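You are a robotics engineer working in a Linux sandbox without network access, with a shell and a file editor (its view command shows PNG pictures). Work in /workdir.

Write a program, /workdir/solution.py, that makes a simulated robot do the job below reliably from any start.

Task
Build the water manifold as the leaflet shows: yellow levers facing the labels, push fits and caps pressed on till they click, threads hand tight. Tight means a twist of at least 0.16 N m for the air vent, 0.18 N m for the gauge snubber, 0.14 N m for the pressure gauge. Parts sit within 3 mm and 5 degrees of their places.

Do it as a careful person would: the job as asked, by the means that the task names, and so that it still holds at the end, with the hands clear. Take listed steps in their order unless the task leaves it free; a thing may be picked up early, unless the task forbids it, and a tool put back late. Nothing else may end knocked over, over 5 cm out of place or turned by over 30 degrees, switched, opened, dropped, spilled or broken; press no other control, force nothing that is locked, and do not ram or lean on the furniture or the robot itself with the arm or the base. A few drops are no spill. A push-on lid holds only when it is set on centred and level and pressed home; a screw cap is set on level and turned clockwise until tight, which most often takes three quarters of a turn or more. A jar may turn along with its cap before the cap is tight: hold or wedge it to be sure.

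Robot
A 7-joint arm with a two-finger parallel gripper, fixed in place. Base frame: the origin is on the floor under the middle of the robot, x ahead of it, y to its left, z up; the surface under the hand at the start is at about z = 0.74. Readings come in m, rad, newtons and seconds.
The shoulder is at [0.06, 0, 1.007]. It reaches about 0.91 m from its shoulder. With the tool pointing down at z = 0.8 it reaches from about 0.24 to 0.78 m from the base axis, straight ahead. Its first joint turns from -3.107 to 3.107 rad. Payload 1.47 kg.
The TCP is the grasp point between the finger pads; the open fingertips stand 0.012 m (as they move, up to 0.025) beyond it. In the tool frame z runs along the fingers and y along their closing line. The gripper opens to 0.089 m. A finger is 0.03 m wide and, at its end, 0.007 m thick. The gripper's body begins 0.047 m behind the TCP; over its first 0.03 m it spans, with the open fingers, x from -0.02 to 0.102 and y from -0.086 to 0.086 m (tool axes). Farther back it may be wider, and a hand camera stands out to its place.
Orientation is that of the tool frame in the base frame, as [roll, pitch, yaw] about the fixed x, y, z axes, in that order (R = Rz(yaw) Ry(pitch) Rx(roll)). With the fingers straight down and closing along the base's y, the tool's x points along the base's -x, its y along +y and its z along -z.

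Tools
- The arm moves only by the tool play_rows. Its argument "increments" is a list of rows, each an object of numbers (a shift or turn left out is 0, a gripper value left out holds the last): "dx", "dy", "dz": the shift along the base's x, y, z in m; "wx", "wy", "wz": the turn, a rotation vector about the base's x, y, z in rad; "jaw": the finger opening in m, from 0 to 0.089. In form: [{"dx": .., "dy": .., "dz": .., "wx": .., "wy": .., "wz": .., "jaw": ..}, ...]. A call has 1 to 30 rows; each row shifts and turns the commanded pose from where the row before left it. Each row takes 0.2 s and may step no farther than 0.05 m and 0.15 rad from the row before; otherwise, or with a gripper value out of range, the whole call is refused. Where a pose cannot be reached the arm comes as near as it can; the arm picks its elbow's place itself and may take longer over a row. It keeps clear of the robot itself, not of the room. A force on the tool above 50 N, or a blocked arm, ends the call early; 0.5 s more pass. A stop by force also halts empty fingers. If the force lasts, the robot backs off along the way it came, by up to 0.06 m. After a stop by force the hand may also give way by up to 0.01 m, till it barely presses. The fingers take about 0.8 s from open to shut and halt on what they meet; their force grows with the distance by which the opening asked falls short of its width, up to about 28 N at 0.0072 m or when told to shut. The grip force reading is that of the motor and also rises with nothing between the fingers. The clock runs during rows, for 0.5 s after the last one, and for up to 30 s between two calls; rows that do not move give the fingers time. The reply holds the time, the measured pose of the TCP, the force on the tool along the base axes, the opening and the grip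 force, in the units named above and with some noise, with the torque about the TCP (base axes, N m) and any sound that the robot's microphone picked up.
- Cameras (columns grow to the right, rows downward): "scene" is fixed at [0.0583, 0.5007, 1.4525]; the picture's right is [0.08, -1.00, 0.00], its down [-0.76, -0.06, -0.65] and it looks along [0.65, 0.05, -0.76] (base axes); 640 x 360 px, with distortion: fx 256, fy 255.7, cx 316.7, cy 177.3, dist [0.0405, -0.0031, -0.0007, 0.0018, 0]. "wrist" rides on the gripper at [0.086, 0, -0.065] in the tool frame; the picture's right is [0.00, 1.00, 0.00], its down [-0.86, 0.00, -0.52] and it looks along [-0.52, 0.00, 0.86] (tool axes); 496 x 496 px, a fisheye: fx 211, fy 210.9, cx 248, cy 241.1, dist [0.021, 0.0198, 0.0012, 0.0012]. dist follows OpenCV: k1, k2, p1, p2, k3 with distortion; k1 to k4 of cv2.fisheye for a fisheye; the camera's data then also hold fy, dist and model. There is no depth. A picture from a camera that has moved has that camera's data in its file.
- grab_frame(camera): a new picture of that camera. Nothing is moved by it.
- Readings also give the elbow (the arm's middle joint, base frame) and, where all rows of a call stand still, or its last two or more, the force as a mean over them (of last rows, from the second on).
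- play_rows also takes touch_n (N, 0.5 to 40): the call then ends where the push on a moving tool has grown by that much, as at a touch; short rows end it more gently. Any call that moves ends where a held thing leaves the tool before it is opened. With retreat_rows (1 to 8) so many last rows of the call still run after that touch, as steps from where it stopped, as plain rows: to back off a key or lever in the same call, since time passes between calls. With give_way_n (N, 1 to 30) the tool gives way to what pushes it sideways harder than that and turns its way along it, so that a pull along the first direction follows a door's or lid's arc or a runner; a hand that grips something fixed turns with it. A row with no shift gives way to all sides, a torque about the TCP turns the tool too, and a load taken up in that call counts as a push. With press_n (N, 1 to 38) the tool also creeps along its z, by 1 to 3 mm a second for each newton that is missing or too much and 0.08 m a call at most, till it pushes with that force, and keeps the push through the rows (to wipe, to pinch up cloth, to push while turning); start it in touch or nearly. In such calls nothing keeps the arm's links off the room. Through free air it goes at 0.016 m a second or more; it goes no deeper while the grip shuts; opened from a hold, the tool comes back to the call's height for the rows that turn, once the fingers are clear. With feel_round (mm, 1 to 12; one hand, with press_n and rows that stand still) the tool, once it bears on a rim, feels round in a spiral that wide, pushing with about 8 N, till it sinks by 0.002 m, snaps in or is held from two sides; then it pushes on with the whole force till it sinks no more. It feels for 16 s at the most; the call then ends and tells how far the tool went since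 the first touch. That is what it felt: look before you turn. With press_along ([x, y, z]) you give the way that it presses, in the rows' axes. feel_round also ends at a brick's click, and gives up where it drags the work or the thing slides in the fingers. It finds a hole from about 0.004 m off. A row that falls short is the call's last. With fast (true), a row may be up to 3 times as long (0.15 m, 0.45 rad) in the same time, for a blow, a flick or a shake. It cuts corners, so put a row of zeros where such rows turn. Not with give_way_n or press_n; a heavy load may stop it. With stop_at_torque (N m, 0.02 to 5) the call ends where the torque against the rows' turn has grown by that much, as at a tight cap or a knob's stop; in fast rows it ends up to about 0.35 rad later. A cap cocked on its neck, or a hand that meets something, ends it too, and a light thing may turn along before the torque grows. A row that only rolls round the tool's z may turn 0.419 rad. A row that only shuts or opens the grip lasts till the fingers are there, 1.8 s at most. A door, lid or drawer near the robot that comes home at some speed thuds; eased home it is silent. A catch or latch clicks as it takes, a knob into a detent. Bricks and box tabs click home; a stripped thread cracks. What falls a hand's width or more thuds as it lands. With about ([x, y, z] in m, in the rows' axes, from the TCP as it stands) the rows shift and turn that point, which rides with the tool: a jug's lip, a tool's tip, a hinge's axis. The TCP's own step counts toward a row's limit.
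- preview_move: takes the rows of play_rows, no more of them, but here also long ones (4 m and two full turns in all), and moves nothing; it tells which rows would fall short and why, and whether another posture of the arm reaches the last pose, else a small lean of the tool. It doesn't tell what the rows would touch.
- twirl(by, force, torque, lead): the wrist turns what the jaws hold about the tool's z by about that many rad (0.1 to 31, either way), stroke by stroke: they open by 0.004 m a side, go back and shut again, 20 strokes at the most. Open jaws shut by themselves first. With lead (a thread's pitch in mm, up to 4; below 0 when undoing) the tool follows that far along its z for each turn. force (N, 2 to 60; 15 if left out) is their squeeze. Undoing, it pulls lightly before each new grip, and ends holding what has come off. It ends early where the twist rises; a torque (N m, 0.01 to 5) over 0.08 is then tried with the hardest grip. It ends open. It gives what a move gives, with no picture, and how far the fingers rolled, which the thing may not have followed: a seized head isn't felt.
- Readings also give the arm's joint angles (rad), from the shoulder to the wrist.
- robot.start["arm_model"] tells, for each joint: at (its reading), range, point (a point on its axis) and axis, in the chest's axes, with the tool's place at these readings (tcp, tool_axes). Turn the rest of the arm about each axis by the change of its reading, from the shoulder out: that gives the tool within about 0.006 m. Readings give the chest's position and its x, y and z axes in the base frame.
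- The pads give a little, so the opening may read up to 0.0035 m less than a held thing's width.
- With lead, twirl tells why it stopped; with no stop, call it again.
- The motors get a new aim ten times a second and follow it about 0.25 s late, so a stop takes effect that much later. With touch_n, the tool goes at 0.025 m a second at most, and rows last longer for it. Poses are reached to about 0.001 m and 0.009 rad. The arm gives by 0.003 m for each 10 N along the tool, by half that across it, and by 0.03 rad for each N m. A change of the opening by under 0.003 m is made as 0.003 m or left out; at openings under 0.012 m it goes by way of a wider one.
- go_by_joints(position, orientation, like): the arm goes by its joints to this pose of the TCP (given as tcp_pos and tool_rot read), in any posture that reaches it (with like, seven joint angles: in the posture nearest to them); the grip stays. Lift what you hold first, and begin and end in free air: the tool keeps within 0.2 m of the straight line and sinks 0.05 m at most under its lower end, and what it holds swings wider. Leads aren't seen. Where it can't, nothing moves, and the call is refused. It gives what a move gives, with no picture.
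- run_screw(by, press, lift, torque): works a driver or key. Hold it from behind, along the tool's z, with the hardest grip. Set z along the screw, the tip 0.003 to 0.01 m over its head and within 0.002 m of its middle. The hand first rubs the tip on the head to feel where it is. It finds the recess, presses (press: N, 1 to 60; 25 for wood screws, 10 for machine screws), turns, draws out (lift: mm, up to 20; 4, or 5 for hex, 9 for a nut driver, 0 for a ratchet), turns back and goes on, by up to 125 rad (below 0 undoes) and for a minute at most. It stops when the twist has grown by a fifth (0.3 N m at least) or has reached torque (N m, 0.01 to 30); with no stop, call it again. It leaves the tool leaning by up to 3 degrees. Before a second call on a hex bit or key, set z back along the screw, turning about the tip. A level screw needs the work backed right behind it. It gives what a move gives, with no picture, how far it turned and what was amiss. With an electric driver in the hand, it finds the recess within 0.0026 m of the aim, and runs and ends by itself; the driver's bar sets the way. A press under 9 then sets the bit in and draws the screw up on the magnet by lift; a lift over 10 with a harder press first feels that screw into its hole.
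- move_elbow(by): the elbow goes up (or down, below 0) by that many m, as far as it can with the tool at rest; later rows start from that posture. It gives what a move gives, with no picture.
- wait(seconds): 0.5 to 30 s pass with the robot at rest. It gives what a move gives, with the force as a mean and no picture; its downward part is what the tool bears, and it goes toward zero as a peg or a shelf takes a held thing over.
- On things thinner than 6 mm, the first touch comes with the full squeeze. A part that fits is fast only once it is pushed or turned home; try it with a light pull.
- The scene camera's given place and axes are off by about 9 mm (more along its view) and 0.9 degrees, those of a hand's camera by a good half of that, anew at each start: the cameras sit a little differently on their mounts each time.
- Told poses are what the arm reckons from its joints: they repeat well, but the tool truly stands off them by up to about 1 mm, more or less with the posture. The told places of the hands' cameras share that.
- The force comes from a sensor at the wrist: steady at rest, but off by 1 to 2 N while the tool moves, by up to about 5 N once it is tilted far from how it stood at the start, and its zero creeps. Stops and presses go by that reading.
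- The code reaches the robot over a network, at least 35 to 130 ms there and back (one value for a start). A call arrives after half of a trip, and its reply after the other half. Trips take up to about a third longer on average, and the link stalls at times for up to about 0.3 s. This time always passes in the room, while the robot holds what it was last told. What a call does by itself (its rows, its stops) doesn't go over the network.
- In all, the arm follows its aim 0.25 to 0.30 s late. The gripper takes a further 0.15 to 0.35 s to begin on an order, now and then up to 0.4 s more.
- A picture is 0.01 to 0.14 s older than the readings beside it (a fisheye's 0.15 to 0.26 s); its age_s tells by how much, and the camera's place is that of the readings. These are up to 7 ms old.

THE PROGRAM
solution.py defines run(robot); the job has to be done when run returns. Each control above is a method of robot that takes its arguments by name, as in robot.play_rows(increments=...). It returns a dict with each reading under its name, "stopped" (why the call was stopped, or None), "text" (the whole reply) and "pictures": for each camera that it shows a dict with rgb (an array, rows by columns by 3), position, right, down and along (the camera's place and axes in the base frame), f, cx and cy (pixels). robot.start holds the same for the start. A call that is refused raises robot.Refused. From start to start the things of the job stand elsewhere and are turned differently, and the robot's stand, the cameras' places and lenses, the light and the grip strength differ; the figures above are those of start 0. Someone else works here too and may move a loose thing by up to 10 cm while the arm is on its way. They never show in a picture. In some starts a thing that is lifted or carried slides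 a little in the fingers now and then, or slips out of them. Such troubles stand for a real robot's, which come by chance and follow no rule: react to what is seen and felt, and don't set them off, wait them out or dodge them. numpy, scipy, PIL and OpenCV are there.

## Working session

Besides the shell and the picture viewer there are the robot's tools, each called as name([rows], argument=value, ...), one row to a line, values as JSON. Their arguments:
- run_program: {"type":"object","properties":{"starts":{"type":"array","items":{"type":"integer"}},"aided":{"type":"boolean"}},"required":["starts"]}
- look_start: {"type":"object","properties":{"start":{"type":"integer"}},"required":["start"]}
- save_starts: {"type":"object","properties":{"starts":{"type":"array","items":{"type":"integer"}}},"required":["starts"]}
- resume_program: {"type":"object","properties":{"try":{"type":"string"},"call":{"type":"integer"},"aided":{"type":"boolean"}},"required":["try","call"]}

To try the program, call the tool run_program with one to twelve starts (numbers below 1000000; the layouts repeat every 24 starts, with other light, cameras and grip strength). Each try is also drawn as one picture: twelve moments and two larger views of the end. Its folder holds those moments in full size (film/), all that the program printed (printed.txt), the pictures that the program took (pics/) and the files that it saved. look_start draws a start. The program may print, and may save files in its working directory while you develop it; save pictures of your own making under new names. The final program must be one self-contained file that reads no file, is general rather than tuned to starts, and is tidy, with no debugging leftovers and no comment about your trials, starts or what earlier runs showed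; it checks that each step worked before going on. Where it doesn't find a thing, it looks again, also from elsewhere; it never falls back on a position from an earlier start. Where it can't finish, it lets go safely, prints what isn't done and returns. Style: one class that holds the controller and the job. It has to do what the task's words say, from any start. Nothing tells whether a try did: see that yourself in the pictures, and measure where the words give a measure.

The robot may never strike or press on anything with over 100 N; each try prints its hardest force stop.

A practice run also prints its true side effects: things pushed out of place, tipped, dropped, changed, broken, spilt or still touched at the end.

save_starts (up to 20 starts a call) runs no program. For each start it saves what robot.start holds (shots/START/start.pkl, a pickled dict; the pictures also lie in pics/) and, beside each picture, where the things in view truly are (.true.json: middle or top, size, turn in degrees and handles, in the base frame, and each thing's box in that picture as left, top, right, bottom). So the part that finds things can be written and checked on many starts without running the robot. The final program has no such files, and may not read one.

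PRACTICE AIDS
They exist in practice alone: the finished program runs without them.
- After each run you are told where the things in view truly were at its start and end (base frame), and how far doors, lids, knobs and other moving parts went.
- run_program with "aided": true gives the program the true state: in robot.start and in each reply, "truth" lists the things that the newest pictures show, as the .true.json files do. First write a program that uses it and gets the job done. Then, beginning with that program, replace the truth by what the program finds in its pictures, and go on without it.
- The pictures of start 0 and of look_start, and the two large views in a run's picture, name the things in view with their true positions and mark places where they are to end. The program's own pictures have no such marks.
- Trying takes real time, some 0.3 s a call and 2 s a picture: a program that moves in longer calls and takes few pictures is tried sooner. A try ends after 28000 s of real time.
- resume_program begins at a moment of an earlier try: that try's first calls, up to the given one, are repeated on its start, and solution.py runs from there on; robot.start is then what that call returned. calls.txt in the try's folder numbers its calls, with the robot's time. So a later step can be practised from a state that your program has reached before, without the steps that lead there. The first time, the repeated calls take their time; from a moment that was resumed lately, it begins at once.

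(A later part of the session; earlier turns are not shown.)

```bash
cd /workdir; ls; wc -l src/*; cat src/a_head.py src/b_geom.py
```

```text
__pycache__
ba.py
ba2.py
base.py
base2.py
build.sh
cal
cam.py
data.py
dev.py
devlog.py
fit.py
fit1.py
leaf.npz
meas.py
mock.py
mock2.py
pics
runs
shots
showlog.py
solution.py
src
start0
t1.py
t10.py
t11.py
t12.py
t13.py
t14.py
t15.py
t16.py
t2.py
t3.py
t4.py
t5.py
t6.py
t7.py
t8.py
t9.py
tr.py
v
x0.npy
  135 src/a_head.py
   88 src/b_geom.py
  125 src/c_shapes.py
   68 src/c_tool.py
   21 src/d_class.py
  188 src/e_move.py
  189 src/f_see.py
  148 src/g_parts.py
  142 src/h_plan.py
  245 src/i_job.py
 1349 total
"""Builds the water manifold of the leaflet with a seven-joint arm and a wrist camera."""

import functools
import itertools
from types import SimpleNamespace as Record

import cv2
import numpy as np
from scipy.optimize import least_squares
from scipy.spatial.transform import Rotation

MM = 0.001
DEG = np.pi / 180
UP = np.array([0.0, 0.0, 1.0])
BENCH_HEIGHT = 0.74
WIDE = 0.089
CAMERA = np.array([0.086, 0.0, -0.065])

# The manifold's frame: x from the hot end to the cold end, y away from the labels, z up from the bench.
BENCH = (-0.40, 0.40, -0.38, 0.26)
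CELL = 3 * MM
LEAFLET_LEAN = 30 * DEG
HOT_PORT, COLD_PORT = -0.165, 0.165
STUBS = -0.103 + 0.05 * np.arange(5)
CLAMPS = ((-0.135, (0.8, 0.3)), (-0.076, (0.8, 0.3)), (0.0205, (-0.6, 0.8)), (0.128, (-0.6, 0.8)))

# Round shapes are stacks of drums: radius, lower and upper height. Boxes are two opposite corners.
STUB = MM * np.array([(10.2, 50, 57.5), (7.9, 57.5, 76.5)])
PORT = MM * np.array([(11.4, 50, 58), (7.9, 58, 68.5)])
LEVER = MM * np.array([(-5.5, -22.5, 23), (5.5, -18.5, 58)])
BAR = MM * np.array([(-124, -16, 0), (124, 16, 14)])
BAR_HOLES = 0.05 * np.arange(-2, 3)

# Tints are log brightness, red against green and blue against green, each compared with the bench's wood.
BRASS, STEEL, WHITE = (-0.2, 0.01, -0.23), (0.0, -0.09, 0.16), (0.65, -0.17, 0.27)
GREY, BORE, HOLE = (-0.4, -0.17, 0.29), (-1.3, 0.12, -0.18), (-0.8, -0.1, 0.15)
RED, BLUE = (-0.7, 0.8, 0.03), (-0.6, -0.37, 0.72)
ORANGE, YELLOW = (0.0, 0.46, -0.38), (-0.1, 0.02, -0.8)
TINT_SPREAD = np.array([0.65, 0.16, 0.2], np.float32)
SURE = 0.06


# The hand's leans in degrees, each with what it costs when ways to do a step are compared.
LEANS = ((25, 0.0), (12, 1.5), (0, 2.5), (38, 3.0))


def make_grip(width, height, lean, cost, ahead=0, centre=(0, 0), flat=False):
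    """A way to hold a part, from millimetres and degrees.

    height is where the fingers end above its foot; ahead is how far it sits toward the pads' front edge;
    centre is the middle of the grip in its own frame; a flat grip closes along the part's y only.
    """
    return Record(width=MM * width, height=MM * height, lean=DEG * lean, cost=cost, ahead=MM * ahead,
                  centre=MM * np.array([*centre, 0]), flat=flat)


def round_grips(width, *heights):
    return [make_grip(width, height, lean, cost + 1.2 * k + ahead / 2, ahead)
            for k, height in enumerate(heights) for lean, cost in LEANS
            for ahead in (0, 8) if not ahead or (k == 0 and lean < 20)]


def make_kind(count, drums, rim, tints, grips, foot=0):
    """A kind of part, from millimetres.

    rim is the radius and height of its plainest circle; tints are rings by inner radius, outer radius,
    height and tint; foot is its height in its rack.
    """
    drums = MM * np.array(drums, float).reshape(-1, 3)
    return Record(count=count, drums=drums, rim=MM * np.array(rim), foot=MM * foot,
                  width=grips[0].width, height=max(drums[:, 2], default=BAR[1, 2]),
                  tints=[(MM * inner, MM * outer, MM * level, tint) for inner, outer, level, tint in tints],
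                  grips=sorted(grips, key=lambda grip: grip.cost))


OVER_LEVER = [make_grip(36, 34, lean, cost + 12, centre=(0, -4.5), flat=True) for lean, cost in LEANS]
ALONG_BAR = [make_grip(32, 3, 0, abs(x) / 30, centre=(x, 0), flat=True) for x in (0, 35, -35, 70, -70, 90, -90, 105, -105)]
KINDS = {
    "gauge snubber": make_kind(1, [(14.3, 0, 25), (8, 25, 36.4)], (14.3, 25),
                               [(10, 13, 25, STEEL), (0, 6, 36.4, BRASS)], round_grips(28.6, 4, 11)),
    "pressure gauge": make_kind(1, [(12, 0, 19), (25, 19, 38)], (24, 38),
                                [(4, 19, 38, WHITE)], round_grips(50, 12, 22)),
    "air vent": make_kind(1, [(12, 0, 20), (18.5, 20, 52), (4, 52, 63)], (18.5, 52),
                          [(7, 16, 52, BRASS)], round_grips(37, 25, 35)),
    "vent cap": make_kind(1, [(8.3, 0, 13)], (8.3, 13), [(0, 6, 13, ORANGE)], round_grips(16.6, 3)),
    "valve": make_kind(5, [(13, 0, 57), (13.5, 57, 60)], (8, 60),
                       [(9.5, 12.5, 60, WHITE), (0, 6, 60, BORE)], round_grips(27, 34, 43) + OVER_LEVER),
    "red riser": make_kind(2, [(8.2, 0, 102)], (7.5, 102),
                           [(0, 5, 102, BRASS), (0, 4, 44, RED)], round_grips(17, 50, 68), 8),
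    "blue riser": make_kind(3, [(8.2, 0, 102)], (7.5, 102),
                            [(0, 5, 102, BRASS), (0, 4, 44, BLUE)], round_grips(17, 50, 68), 8),
    "label bar": make_kind(1, [], (10, 14), [(11.5, 13.5, 14, WHITE), (0, 7, 14, HOLE)], ALONG_BAR),
    "test cap": make_kind(5, [(12.5, 0, 21)], (12.5, 21), [(0, 10, 21, GREY)], round_grips(25, 4, 9)),
}


def make_seat(name, along, entry, home, twist=0.0):
    """Where a part goes: the heights of its foot on entering and when home, and the twist that a thread needs."""
    return Record(name=name, along=along, entry=MM * entry, home=MM * home, twist=twist)


# The leaflet's steps, in order.
SEATS = [
    make_seat("gauge snubber", COLD_PORT, 68.5, 58, 0.18),
    make_seat("pressure gauge", COLD_PORT, 94.5, 84, 0.14),
    make_seat("air vent", HOT_PORT, 68.5, 59, 0.16),
    make_seat("vent cap", HOT_PORT, 122, 113),
    *(make_seat("valve", along, 76.5, 58) for along in STUBS),
    *(make_seat("red riser", along, 118, 98) for along in STUBS[:2]),
    *(make_seat("blue riser", along, 118, 98) for along in STUBS[2:]),
    make_seat("label bar", STUBS[2], 200, 118),
    *(make_seat("test cap", along, 200, 187) for along in STUBS),
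]

# The survey's views: the camera's place in the manifold's frame, and the hand's heading in degrees.
SURVEY = [(-0.25, 0.05, 0.27, 30), (-0.13, 0.04, 0.25, -25), (-0.03, 0.0, 0.24, 30), (0.09, 0.03, 0.25, -30),
          (0.21, 0.02, 0.26, 0), (0.27, -0.12, 0.26, -50), (0.24, -0.26, 0.25, -80), (0.12, -0.15, 0.25, 0),
          (0.09, -0.26, 0.25, 85), (0.0, -0.14, 0.25, 55), (-0.05, -0.26, 0.25, -85), (-0.14, -0.14, 0.26, -20),
          (-0.17, -0.26, 0.26, 85), (-0.29, -0.22, 0.26, 60), (-0.26, -0.09, 0.26, 0)]

HEADINGS = np.arange(0, 360, 7.5) * DEG
SLACK = 10 * MM
TIGHT = 2.0
PUSH = 33.0
SPARE_TWIST = 0.18
THREAD_LEAD = 1.6 * MM
ATTEMPTS = 4


class Trouble(Exception):
    """A step can't be done as planned."""


class Lost(Trouble):
    """A part isn't where it was thought to be."""


def turn(angle):
    """The rotation about the vertical."""
    c, s = np.cos(angle), np.sin(angle)
    return np.array([[c, -s, 0.0], [s, c, 0.0], [0.0, 0.0, 1.0]])


def rotation(vector):
    return Rotation.from_rotvec(vector).as_matrix()


def rotation_vector(matrix):
    return Rotation.from_matrix(matrix).as_rotvec()


def heading_of(matrix):
    """The direction of a frame's x axis, seen from above."""
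    return np.arctan2(matrix[1, 0], matrix[0, 0])


def wrap(angle):
    return (angle + np.pi) % (2 * np.pi) - np.pi


def unit(vectors):
    return vectors / (np.linalg.norm(vectors, axis=-1, keepdims=True) + 1e-12)


def project(view, points):
    """The pixels at which a view shows points of the base frame."""
    x, y, z = np.moveaxis((points - view.eye) @ view.axes.T, -1, 0)
    lens, k = view.lens, view.lens["dist"]
    if lens["model"] == "fisheye":
        r = np.hypot(x, y) + 1e-9
        t = np.arctan2(r, z)
        scale = t * np.polyval([k[3], k[2], k[1], k[0], 1.0], t * t) / r
    else:
        z = np.maximum(z, 0.3 * np.hypot(x, y) + 1e-6)
        scale = np.polyval([k[4], k[1], k[0], 1.0], (x * x + y * y) / z**2) / z
    return np.stack([x * scale * lens["f"] + lens["cx"], y * scale * lens["fy"] + lens["cy"]], -1)


def fisheye_rays(lens, pixels):
    """The directions of pixels in the axes of a fisheye camera."""
    xy = (pixels - [lens["cx"], lens["cy"]]) / [lens["f"], lens["fy"]]
    angles = np.linspace(0.0, 1.5, 600)
    radii = angles * np.polyval([*lens["dist"][3::-1], 1.0], angles**2)
    t = np.interp(np.linalg.norm(xy, axis=-1), radii, angles)[..., None]
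    return np.concatenate([unit(xy) * np.sin(t), np.cos(t)], -1)


def sample(image, pixels):
    """The values of an image at pixels given as rows by columns by 2; zero outside it."""
    return cv2.remap(image, pixels.astype(np.float32), None, cv2.INTER_LINEAR)


def blur(image, sigma):
    return cv2.GaussianBlur(image, (0, 0), sigma)


def tones(rgb):
    """Log brightness, red against green and blue against green."""
    r, g, b = np.moveaxis(np.log(rgb.astype(np.float32) + 10), -1, 0)
    return np.stack([(r + g + b) / 3, r - g, b - g], -1)


def resemblance(tints, tint):
    """How like a tint some tints are, from 0 to 1, allowing for shade."""
    misfit = (tints - np.float32(tint)) / TINT_SPREAD
    misfit[..., 0] = np.maximum(misfit[..., 0], misfit[..., 0] / -1.6)
    return 1 / (1 + (misfit**2).sum(-1))


def median_where(values, valid):
    """The median over the first axis of the valid values."""
    ordered = np.sort(np.where(valid[..., None], values, np.float32(9)), 0)
    count = valid.sum(0)[None, ..., None]
    return sum(np.take_along_axis(ordered, np.maximum(count - k, 0) // 2, 0)[0] for k in (0, 1)) / 2


def edge_tensor(rgb):
    """Per pixel, the products of the x and y slopes of brightness and colour."""
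    r, g, b = np.moveaxis(blur(rgb.astype(np.float32), 0.7), -1, 0)
    grey = (r + g + b) / 3
    dy, dx = np.gradient(np.dstack([grey, 1.5 * (r - g), 1.5 * (b - g)]), axis=(0, 1))
    tensor = np.dstack([(dx * dx).sum(2), 2 * (dx * dy).sum(2), (dy * dy).sum(2)])
    return tensor / (blur(grey, 5)[..., None] + 15) ** 2
```

```bash
cd /workdir; cat src/c_shapes.py src/c_tool.py src/d_class.py src/e_move.py
```

```text
def drum_outline(drums, eye, step=1.5 * MM):
    """Points and tangents of the edges that a stack of coaxial drums shows to an eye."""
    toward = np.arctan2(eye[1], eye[0])
    points, tangents = [], []
    for radius, low, high in drums:
        angles = toward + np.linspace(0, 2 * np.pi, int(2 * np.pi * radius / step), endpoint=False)
        ring = np.c_[np.cos(angles), np.sin(angles), 0 * angles]
        for height in (low, high):
            points.append(radius * ring + height * UP)
            tangents.append(np.cross(UP, ring))
        heights = np.arange(low + step / 2, high, step)[:, None]
        for side in (-1, 1):
            angle = toward + side * np.arccos(min(1.0, radius / (np.hypot(*eye[:2]) + 1e-9)))
            points.append(radius * turn(angle)[:, 0] + heights * UP)
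            tangents.append(np.ones_like(heights) * UP)
    points, tangents = np.vstack(points), np.vstack(tangents)
    seen = ~hidden_by_drums(points, eye, drums)
    return points[seen], tangents[seen]


def box_outline(corners, eye, step=1.5 * MM):
    """Points and tangents of the edges that a box shows to an eye."""
    points, tangents = [], []
    for axis, sides in itertools.product(range(3), itertools.product((0, 1), repeat=2)):
        others = np.delete(np.arange(3), axis)
        if any((eye[k] > corners[side, k]) == side for k, side in zip(others, sides)):
            for value in np.arange(corners[0, axis] + step / 2, corners[1, axis], step):
                points.append(np.insert(corners[sides, others], axis, value))
                tangents.append(np.eye(3)[axis])
    return np.array(points), np.array(tangents)


def circle(radius, height, along=0.0, count=32):
    """Points and tangents of a level circle."""
    angles = np.linspace(0, 2 * np.pi, count, endpoint=False)
    ring = np.c_[np.cos(angles), np.sin(angles), 0 * angles]
    return radius * ring + [along, 0, height], np.cross(UP, ring)


def part_outline(part, view, lever=False):
    """The view with the points and tangents of the edges that a part, or a valve's lever, shows in it."""
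    kind, eye = KINDS[part.name], (view.eye - part.pos) @ part.rot
    if lever:
        points, tangents = box_outline(LEVER, eye, 0.7 * MM)
        seen = ~hidden_by_drums(points, eye, kind.drums)
        pieces = [(points[seen], tangents[seen])]
    elif part.name == "label bar":
        pieces = [box_outline(BAR, eye, 4 * MM)] + [circle(*kind.rim, along) for along in BAR_HOLES]
    else:
        pieces = [drum_outline(kind.drums, eye)] + [circle(*kind.rim)] * (part.name == "valve")
    points, tangents = map(np.vstack, zip(*pieces))
    return view, part.pos + points @ part.rot.T, tangents @ part.rot.T


def hidden_by_drums(points, eye, drums):
    sight = points[:, None] + unit(eye - points)[:, None] * np.geomspace(0.8 * MM, 0.08, 16)[:, None]
    radius, height = np.hypot(sight[..., :1], sight[..., 1:2]), sight[..., 2:]
    return ((radius < drums[:, 0] - 0.2 * MM) & (height > drums[:, 1] - 1e-5) & (height < drums[:, 2])).any((1, 2))


def fit_outline(sights, moves, levels=3):
    """Search the mix of small moves that best lays an outline on the edges in some views.

    sights holds (view, points, tangents); moves(points) gives the points' greatest shift by each move.
    Returns the share of each move, and by how much the edges there run along the outline rather than across.
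    """
    def strength(trials, turned=False):
        total = 0.0
        for view, pixels, slopes, (x, y) in prepared:
            weights = np.float32([x * x, x * y, y * y] if turned else [y * y, -x * y, x * x])
            tensor = sample(view.edges, pixels + np.tensordot(trials, slopes, 1))
            slope = np.sqrt(np.maximum(np.einsum("tpk,kp->tp", tensor, weights), 0))
            total = total + (slope / (slope + 0.15)).sum(1)
        return total / sum(len(pixels) for _, pixels, _, _ in prepared)

    prepared, span, best = [], 1.0, np.zeros(len(moves(np.zeros((1, 3)))))
    for view, points, tangents in sights:
        pixels = project(view, points)
        clear = sample(view.mask, pixels[None])[0] > 0.99 if len(points) else []
        if np.any(clear):
            points, tangents, pixels = points[clear], tangents[clear], pixels[clear]
            slopes = [(project(view, points + 0.1 * move) - pixels) / 0.1 for move in moves(points)]
            prepared.append((view, pixels, np.array(slopes), unit(project(view, points + 1e-5 * tangents) - pixels).T))
    if not prepared:
        return best, 0.0
    count = {1: 25, 2: 17, 3: 11}.get(len(best), 7)
    for _ in range(levels):
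        trials = best + span * np.array(list(itertools.product(np.linspace(-1, 1, count), repeat=len(best))))
        best, span = trials[strength(trials).argmax()], span * 2.5 / (count - 1)
    return best, float((strength(best[None]) - strength(best[None], turned=True))[0])


def peak_offset(surface):
    """Where a correlation surface peaks, from its middle; None if it has no clear peak."""
    _, top, _, (x, y) = cv2.minMaxLoc(surface)
    if top < 0.8 or min(x, y) == 0 or max(x, y) == len(surface) - 1:
        return None
    w = surface[y - 1:y + 2, x - 1:x + 2]
    mixed = (w[2, 2] + w[0, 0] - w[0, 2] - w[2, 0]) / 4
    bend = -np.array([[w[1, 2] + w[1, 0] - 2 * top, mixed], [mixed, w[2, 1] + w[0, 1] - 2 * top]])
    if np.linalg.eigvalsh(bend)[0] < 0.02:
        return None
    return np.linalg.solve(bend, [(w[1, 2] - w[1, 0]) / 2, (w[2, 1] - w[0, 1]) / 2]) + [x, y] - len(surface) // 2


def posts_of(part):
    """A part as an obstacle: upright posts, each by x, y, radius and the height of its top."""
    kind = KINDS[part.name]
    if part.name == "label bar":
        posts = [(x, y, BAR[1, 2], 9 * MM) for x in np.linspace(-0.117, 0.117, 25) for y in (-8 * MM, 8 * MM)]
    else:
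        posts = [(0, 0, high, radius) for radius, _, high in kind.drums]
    if part.name == "valve":
        posts += [(x, -20.5 * MM, LEVER[1, 2], 2.5 * MM) for x in (-3.5 * MM, 0, 3.5 * MM)]
    posts = np.array(posts)
    x, y, top = (part.pos + posts[:, :3] @ part.rot.T).T
    return np.c_[x, y, posts[:, 3], top]


def gap_between(first, second):
    """The least level distance between two sets of posts."""
    distances = np.linalg.norm(first[:, None, :2] - second[:, :2], axis=2)
    return (distances - first[:, 2:3] - second[:, 2]).min()


def hand(heading, lean):
    """The tool's rotation: the camera's side faces the heading, and the fingers lean that way."""
    return rotation(np.multiply.outer(heading, UP)) @ rotation([0, -lean, 0]) @ np.diag([1.0, -1.0, -1.0])


def hand_heading(rot):
    return np.arctan2(rot[..., 0, 1], -rot[..., 1, 1])


def fingertip(gap):
    """How far the fingers reach beyond the TCP."""
    return MM * np.interp(gap / MM, [0, 25, 40, 60, 89], [24.5, 25.4, 24.3, 21.2, 12.3])


@functools.cache
def hand_points(narrow, wide):
    """Points on the hand's underside and flanks, in the tool frame, as the fingers move between two gaps."""
    inner, outer, tip = narrow / 2 / MM, wide / 2 / MM, fingertip(narrow) / MM
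    links = 50 + 0.8 * outer
    boxes = [(-15, 15, inner, outer + 7, tip - 18, tip, 5), (-15, 15, inner, outer + 13, -15, tip - 18, 6),
             (-15, 15, outer + 13, outer + 22, -25, -15, 8), (-12, 12, outer + 22, (outer + 22 + links) / 2, -45, -34, 9),
             (-10, 10, 50, links, -75, -45, 10), (-20, 28, 0, 50, -80, -46, 12), (-31, 35, 0, 50, -130, -80, 16),
             (-53, -31, 0, 16, -115, -80, 12), (35, 68, 0, 7, -115, -85, 12), (68, 108, 0, 18, -95, -55, 12),
             (-42, 42, 0, 42, -260, -130, 21)]
    points = []
    for *limits, step in boxes:
        x, y, z = np.meshgrid(*(np.linspace(low, high, int(np.ceil((high - low) / step)) + 1)
                                for low, high in zip(limits[::2], limits[1::2])))
        shell = (z == z.max()) | (x == x.min()) | (x == x.max())
        points += [np.c_[x[shell], side * y[shell], z[shell]] for side in (-1, 1)]
    return MM * np.vstack(points)


def part_points(name):
    """Points round a part's lower edges, in its own frame."""
    if name == "label bar":
        return np.array([(x, y, 0) for x in np.linspace(*BAR[:, 0], 21) for y in BAR[:, 1]])
    points = [circle(radius, low, count=12)[0] for radius, low, _ in KINDS[name].drums]
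    return np.vstack(points + [LEVER[0] * [(1, 1, 1), (-1, 1, 1)]] * (name == "valve"))


def clearance(points, posts, enough=0.02):
    """For each set of points, how near it gets to the posts on coming straight down."""
    room = np.full(len(points), enough)
    posts = posts[((posts[:, :2] + posts[:, 2:3] + enough > points[..., :2].min((0, 1)))
                   & (posts[:, :2] - posts[:, 2:3] - enough < points[..., :2].max((0, 1)))).all(1)]
    x, y, z = np.float32(np.moveaxis(points[:, np.argsort(points[..., 2].min(0))], -1, 0))
    for post_x, post_y, radius, top in np.float32(posts):
        n = np.searchsorted(z.min(0), top + enough)
        aside = np.sqrt((x[:, :n] - post_x) ** 2 + (y[:, :n] - post_y) ** 2) - radius
        room = np.minimum(room, np.maximum(aside, z[:, :n] - top).min(1, initial=enough))
    return room


def lift_needed(points, posts, margin=0.018):
    """How far some points have to rise to pass over the posts."""
    near = np.linalg.norm(points[:, None, :2] - posts[:, :2], axis=2) < posts[:, 2] + margin
    return (posts[:, 3] + margin - points[:, 2:])[near].max(initial=-1.0)


def tcp_at(part, grip, rot):
    """Where the TCP is when the hand, turned to rot, has a grip on a part."""
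    tip = fingertip(grip.width)
    back = (tip - 12 * MM) * np.sin(grip.lean) + grip.ahead
    height = grip.height + tip * np.cos(grip.lean) + 14.5 * MM * np.sin(grip.lean)
    return part.pos + part.rot @ grip.centre + rot @ (np.array([-back, 0, height]) @ hand(0.0, grip.lean))


class Fitter:
    """The controller and the job."""

    def __init__(self, robot):
        self.robot, self.reply = robot, robot.start
        self.pos, self.rot = self.measured()
        self.jaw, self.tare, self.clicked = WIDE, np.zeros(3), False
        model, chest = robot.start["arm_model"], np.array(robot.start["chest position"])
        self.arm = Record(at=np.array(model["at"]), points=chest + model["point"], axes=unit(np.array(model["axis"])),
                          tcp=chest + model["tcp"], rot=np.transpose(model["tool_axes"]),
                          limits=np.array(model["range"]) + [0.1, -0.1])
        self.arm.limits[3] = 0.68, 3.02
        self.shoulder = self.arm.points[1]
        self.mount = np.zeros(6)
        self.origin, self.yaw = np.array([0.0, 0.0, BENCH_HEIGHT]), 0.0
        self.wood, self.chart = 0.0, None
        self.fixtures = np.array([[0.0, 0.0, 2.0, BENCH_HEIGHT + 0.11]])
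        self.clutter = np.zeros((0, 4))
        self.loose, self.fitted, self.held = [], [], None

    # ---- Moving ----

    def measured(self):
        return np.array(self.reply["tcp_pos"]), Rotation.from_euler("xyz", self.reply["tool_rot"]).as_matrix()

    def load(self):
        """The force on the tool since it was last tared."""
        return np.array(self.reply["ft_force"]) - self.tare

    def note(self, reply):
        self.reply = reply
        self.clicked |= any(line.startswith("heard") and ("snap" in line or "click" in line)
                            for line in reply["text"].splitlines())
        if self.held and self.jaw == 0 and reply["finger_gap"] < self.held.grip.width - 5 * MM:
            name, self.held = self.held.part.name, None
            raise Lost(f"the {name} isn't between the fingers")

    def play(self, steps, jaw=None, **options):
        """Run through steps, each a pose or a finger gap; return whether a touch or a twist ended them."""
        for first in range(0, len(steps), 30):
            rows, start = [], self.pos
            for step in steps[first:first + 30]:
                if np.isscalar(step):
                    rows.append({"jaw": float(step)})
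                    continue
                shift, twist = np.round(step[0] - self.pos, 4), np.round(rotation_vector(step[1] @ self.rot.T), 4)
                self.pos, self.rot = self.pos + shift, rotation(twist) @ self.rot
                rows.append(dict(zip(("dx", "dy", "dz", "wx", "wy", "wz"), map(float, [*shift, *twist]))))
            if jaw is not None and first == 0:
                rows[0]["jaw"] = float(jaw)
            self.jaw = [self.jaw, *(row["jaw"] for row in rows if "jaw" in row)][-1]
            self.reply = self.robot.play_rows(increments=rows, **options)
            text, (pos, rot) = self.reply["text"], self.measured()
            if self.reply["stopped"] and "row's line" in text:
                way = unit(self.pos - start)
                self.pos = start + way * (way @ (pos - start))
            elif self.reply["stopped"] or "press_n" in options or "now the measured" in text or "short" in text:
                self.pos, self.rot = pos, rot
            self.note(self.reply)
            if self.reply["stopped"] and not options:
                raise Trouble(f"the arm was stopped: {self.reply['stopped']}")
            if self.reply["stopped"]:
                return True
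        return False

    def line(self, pos, rot=None, step=0.04):
        """The poses on the straight way from the commanded pose to another."""
        twist = np.zeros(3) if rot is None else rotation_vector(rot @ self.rot.T)
        count = int(max(np.linalg.norm(pos - self.pos) / step, np.linalg.norm(twist) / 0.13)) + 1
        return [(self.pos + share * (pos - self.pos), rotation(share * twist) @ self.rot)
                for share in np.arange(1, count + 1) / count]

    def shift(self, by, **options):
        return self.play(self.line(self.pos + by), **options)

    def arc(self, centre, angle, sink=0.0, step=0.12):
        """The poses that swing the hand about an upright axis."""
        count = int(abs(angle) / step) + 1
        return [(centre + turn(share * angle) @ (self.pos - centre) - share * sink * UP, turn(share * angle) @ self.rot)
                for share in np.arange(1, count + 1) / count]

    def settle(self, pos, offset=np.zeros(3)):
        """Bring a point of the tool exactly over a place."""
        for _ in range(4):
            tcp, rot = self.measured()
            error = (pos - tcp - rot @ offset) * [1, 1, 0]
            if np.linalg.norm(error) < 0.45 * MM:
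                break
            self.shift(error)

    def postures(self, pos, rot):
        """Joint angles with the elbow up for tool poses, and whether each pose is in easy reach."""
        arm, azimuth = self.arm, self.polar(pos)[1]
        angles = np.tile([0, 0.3, 0, 1.5, 0, 1.2, 0], (len(pos), 1))
        angles[:, 0], angles[:, 6] = azimuth, wrap(azimuth - hand_heading(rot))
        for _ in range(20):
            frame, origin, points, axes = np.eye(3)[None], np.zeros((len(pos), 3)), [], []
            for point, axis, angle in zip(arm.points, arm.axes, (angles - arm.at).T):
                points.append(origin + frame @ point)
                frame = frame @ rotation(np.outer(angle, axis))
                origin = points[-1] - frame @ point
                axes.append(frame @ axis)
            tcp, axes = origin + frame @ arm.tcp, np.array(axes)
            error = np.c_[pos - tcp, 0.3 * rotation_vector(rot @ (frame @ arm.rot).transpose(0, 2, 1))]
            slopes = np.dstack([np.cross(axes, tcp - np.array(points)), 0.3 * axes]).transpose(1, 0, 2)
            slopes[:, 2] = 0
            change = slopes @ np.linalg.solve(slopes.transpose(0, 2, 1) @ slopes + 3e-4 * np.eye(6), error[..., None])
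            angles = np.clip(angles + np.clip(change[..., 0], -0.4, 0.4), *arm.limits.T)
        return angles, (np.linalg.norm(error, axis=1) < 0.5 * MM) & (self.polar(pos)[0] > 0.2)

    def polar(self, pos):
        """The distance and direction of places from the shoulder, seen from above."""
        x, y, _ = (pos - self.shoulder).T
        return np.hypot(x, y), np.arctan2(y, x)

    def obstacles(self, *others):
        """The posts of all that stands on the bench, leaving out some parts."""
        parts = [part for part in self.loose + self.fitted if not any(part is other for other in others)]
        return np.vstack([self.fixtures, self.clutter, *map(posts_of, parts)])

    def clear_height(self, pos, rot, jaw):
        """The lowest height of the TCP at which the hand, and what it holds, passes over everything."""
        if self.held:
            width = self.held.grip.width
            points = np.vstack([hand_points(width, width),
                                self.held.offset + part_points(self.held.part.name) @ self.held.twist.T])
        else:
            points = hand_points(jaw, jaw)
        points = pos + points @ rot.T
        return pos[2] + max(lift_needed(points, self.obstacles()), self.origin[2] + 0.035 - points[:, 2].min())

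    def route(self, pos, rot, jaw, hub=None):
        """Poses that rise, swing over the obstacles and come down at a goal, if need be by way of a hub's radius."""
        def describe(pos, rot):
            radius, azimuth = self.polar(pos)
            heading = hand_heading(rot)
            return np.r_[radius, azimuth, wrap(heading - azimuth), rotation_vector(turn(-heading) @ rot @ hand(0.0, 0.0).T)]

        def pose(radius, azimuth, heading, *tilt):
            return (self.shoulder + radius * turn(azimuth)[:, 0],
                    turn(azimuth + heading) @ rotation(np.array(tilt)) @ hand(0.0, 0.0))

        stops = [describe(self.pos, self.rot), describe(pos, rot)]
        stops[1:1] = [np.r_[hub, stop[1:]] for stop in stops if hub]
        poses = []
        for start, end in itertools.pairwise(stops):
            change = end - start
            count = int(max(np.hypot(change[0], change[1] * max(start[0], end[0])) / 0.036,
                            np.linalg.norm([change[1] + change[2], *change[3:]]) / 0.135)) + 1
            poses += [pose(*(start + change * k / count)) for k in range(bool(poses), count + 1)]
        needed = np.array([self.clear_height(*pose, jaw) for pose in poses])
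        needed = np.max([needed, np.r_[needed[1:], pos[2]], np.r_[self.pos[2], needed[:-1]]], 0)
        heights = np.minimum(np.maximum.accumulate(needed), np.maximum.accumulate(needed[::-1])[::-1])
        order = np.arange(len(poses))
        heights = (heights - 0.03 * abs(order[:, None] - order)).max(1)

        def upright(pos, rot, start, end):
            return [(np.r_[pos[:2], z], rot) for z in np.linspace(start, end, int(abs(end - start) / 0.04) + 2)[1:]]

        return (upright(self.pos, self.rot, self.pos[2], heights[0])
                + [(np.r_[place[:2], z], way) for (place, way), z in zip(poses, heights)]
                + [(np.r_[pos[:2], heights[-1]], rot)] + upright(pos, rot, heights[-1], pos[2]))

    def travel(self, pos, rot, jaw=None):
        """Go to a pose over all obstacles; the fingers take a new gap once they are up."""
        for hub in (None, 0.5):
            poses = self.route(pos, rot, self.jaw if jaw is None else max(jaw, self.jaw), hub)
            angles, reached = self.postures(*map(np.array, zip(*poses)))
            if reached[np.argmax(reached):].all():
                break
        if jaw is not None and jaw != self.jaw:
            risen = next(k for k, (a, b) in enumerate(itertools.pairwise(poses)) if b[0][2] < a[0][2] + 1e-6)
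            if poses[risen][0][2] > self.pos[2] + 2 * MM:
                self.play(poses[:risen + 1])
            poses = poses[risen + 1:]
        self.play(poses, jaw)
        for _ in range(2):
            tcp, tool = self.measured()
            if np.linalg.norm(tcp - pos) < 2 * MM and np.linalg.norm(rotation_vector(tool @ rot.T)) < 0.014:
                return
            self.pos, self.rot = tcp, tool
            self.play(self.line(pos, rot))
        if np.linalg.norm(self.measured()[0] - pos) > 4 * MM:
            raise Trouble("the arm doesn't get to its goal")

    def straighten(self):
        """Bring the arm back to its elbow-up posture if it has drifted from it."""
        if abs(self.reply["joint angles"][2]) > 0.6:
            azimuth = self.polar(self.pos)[1]
            pos, rot = self.shoulder + 0.45 * turn(azimuth)[:, 0] + 0.05 * UP, hand(azimuth, 0.0)
            self.play(self.route(pos, rot, self.jaw))
            self.note(self.robot.go_by_joints(
                position=pos.tolist(), orientation=Rotation.from_matrix(rot).as_euler("xyz").tolist(),
                like=self.postures(pos[None], rot[None])[0][0].tolist()))
            self.pos, self.rot = pos, rot

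    def ease(self):
        """Take the load off the tool."""
        self.play(self.line(*self.measured()))
        for _ in range(4):
            if np.linalg.norm(self.load()) < 4:
                break
            self.shift(MM * self.load() * [0.15, 0.15, 0.5])

    def let_go(self):
        width, self.held = self.reply["finger_gap"], None
        self.play([min(WIDE, width + SLACK)])
```

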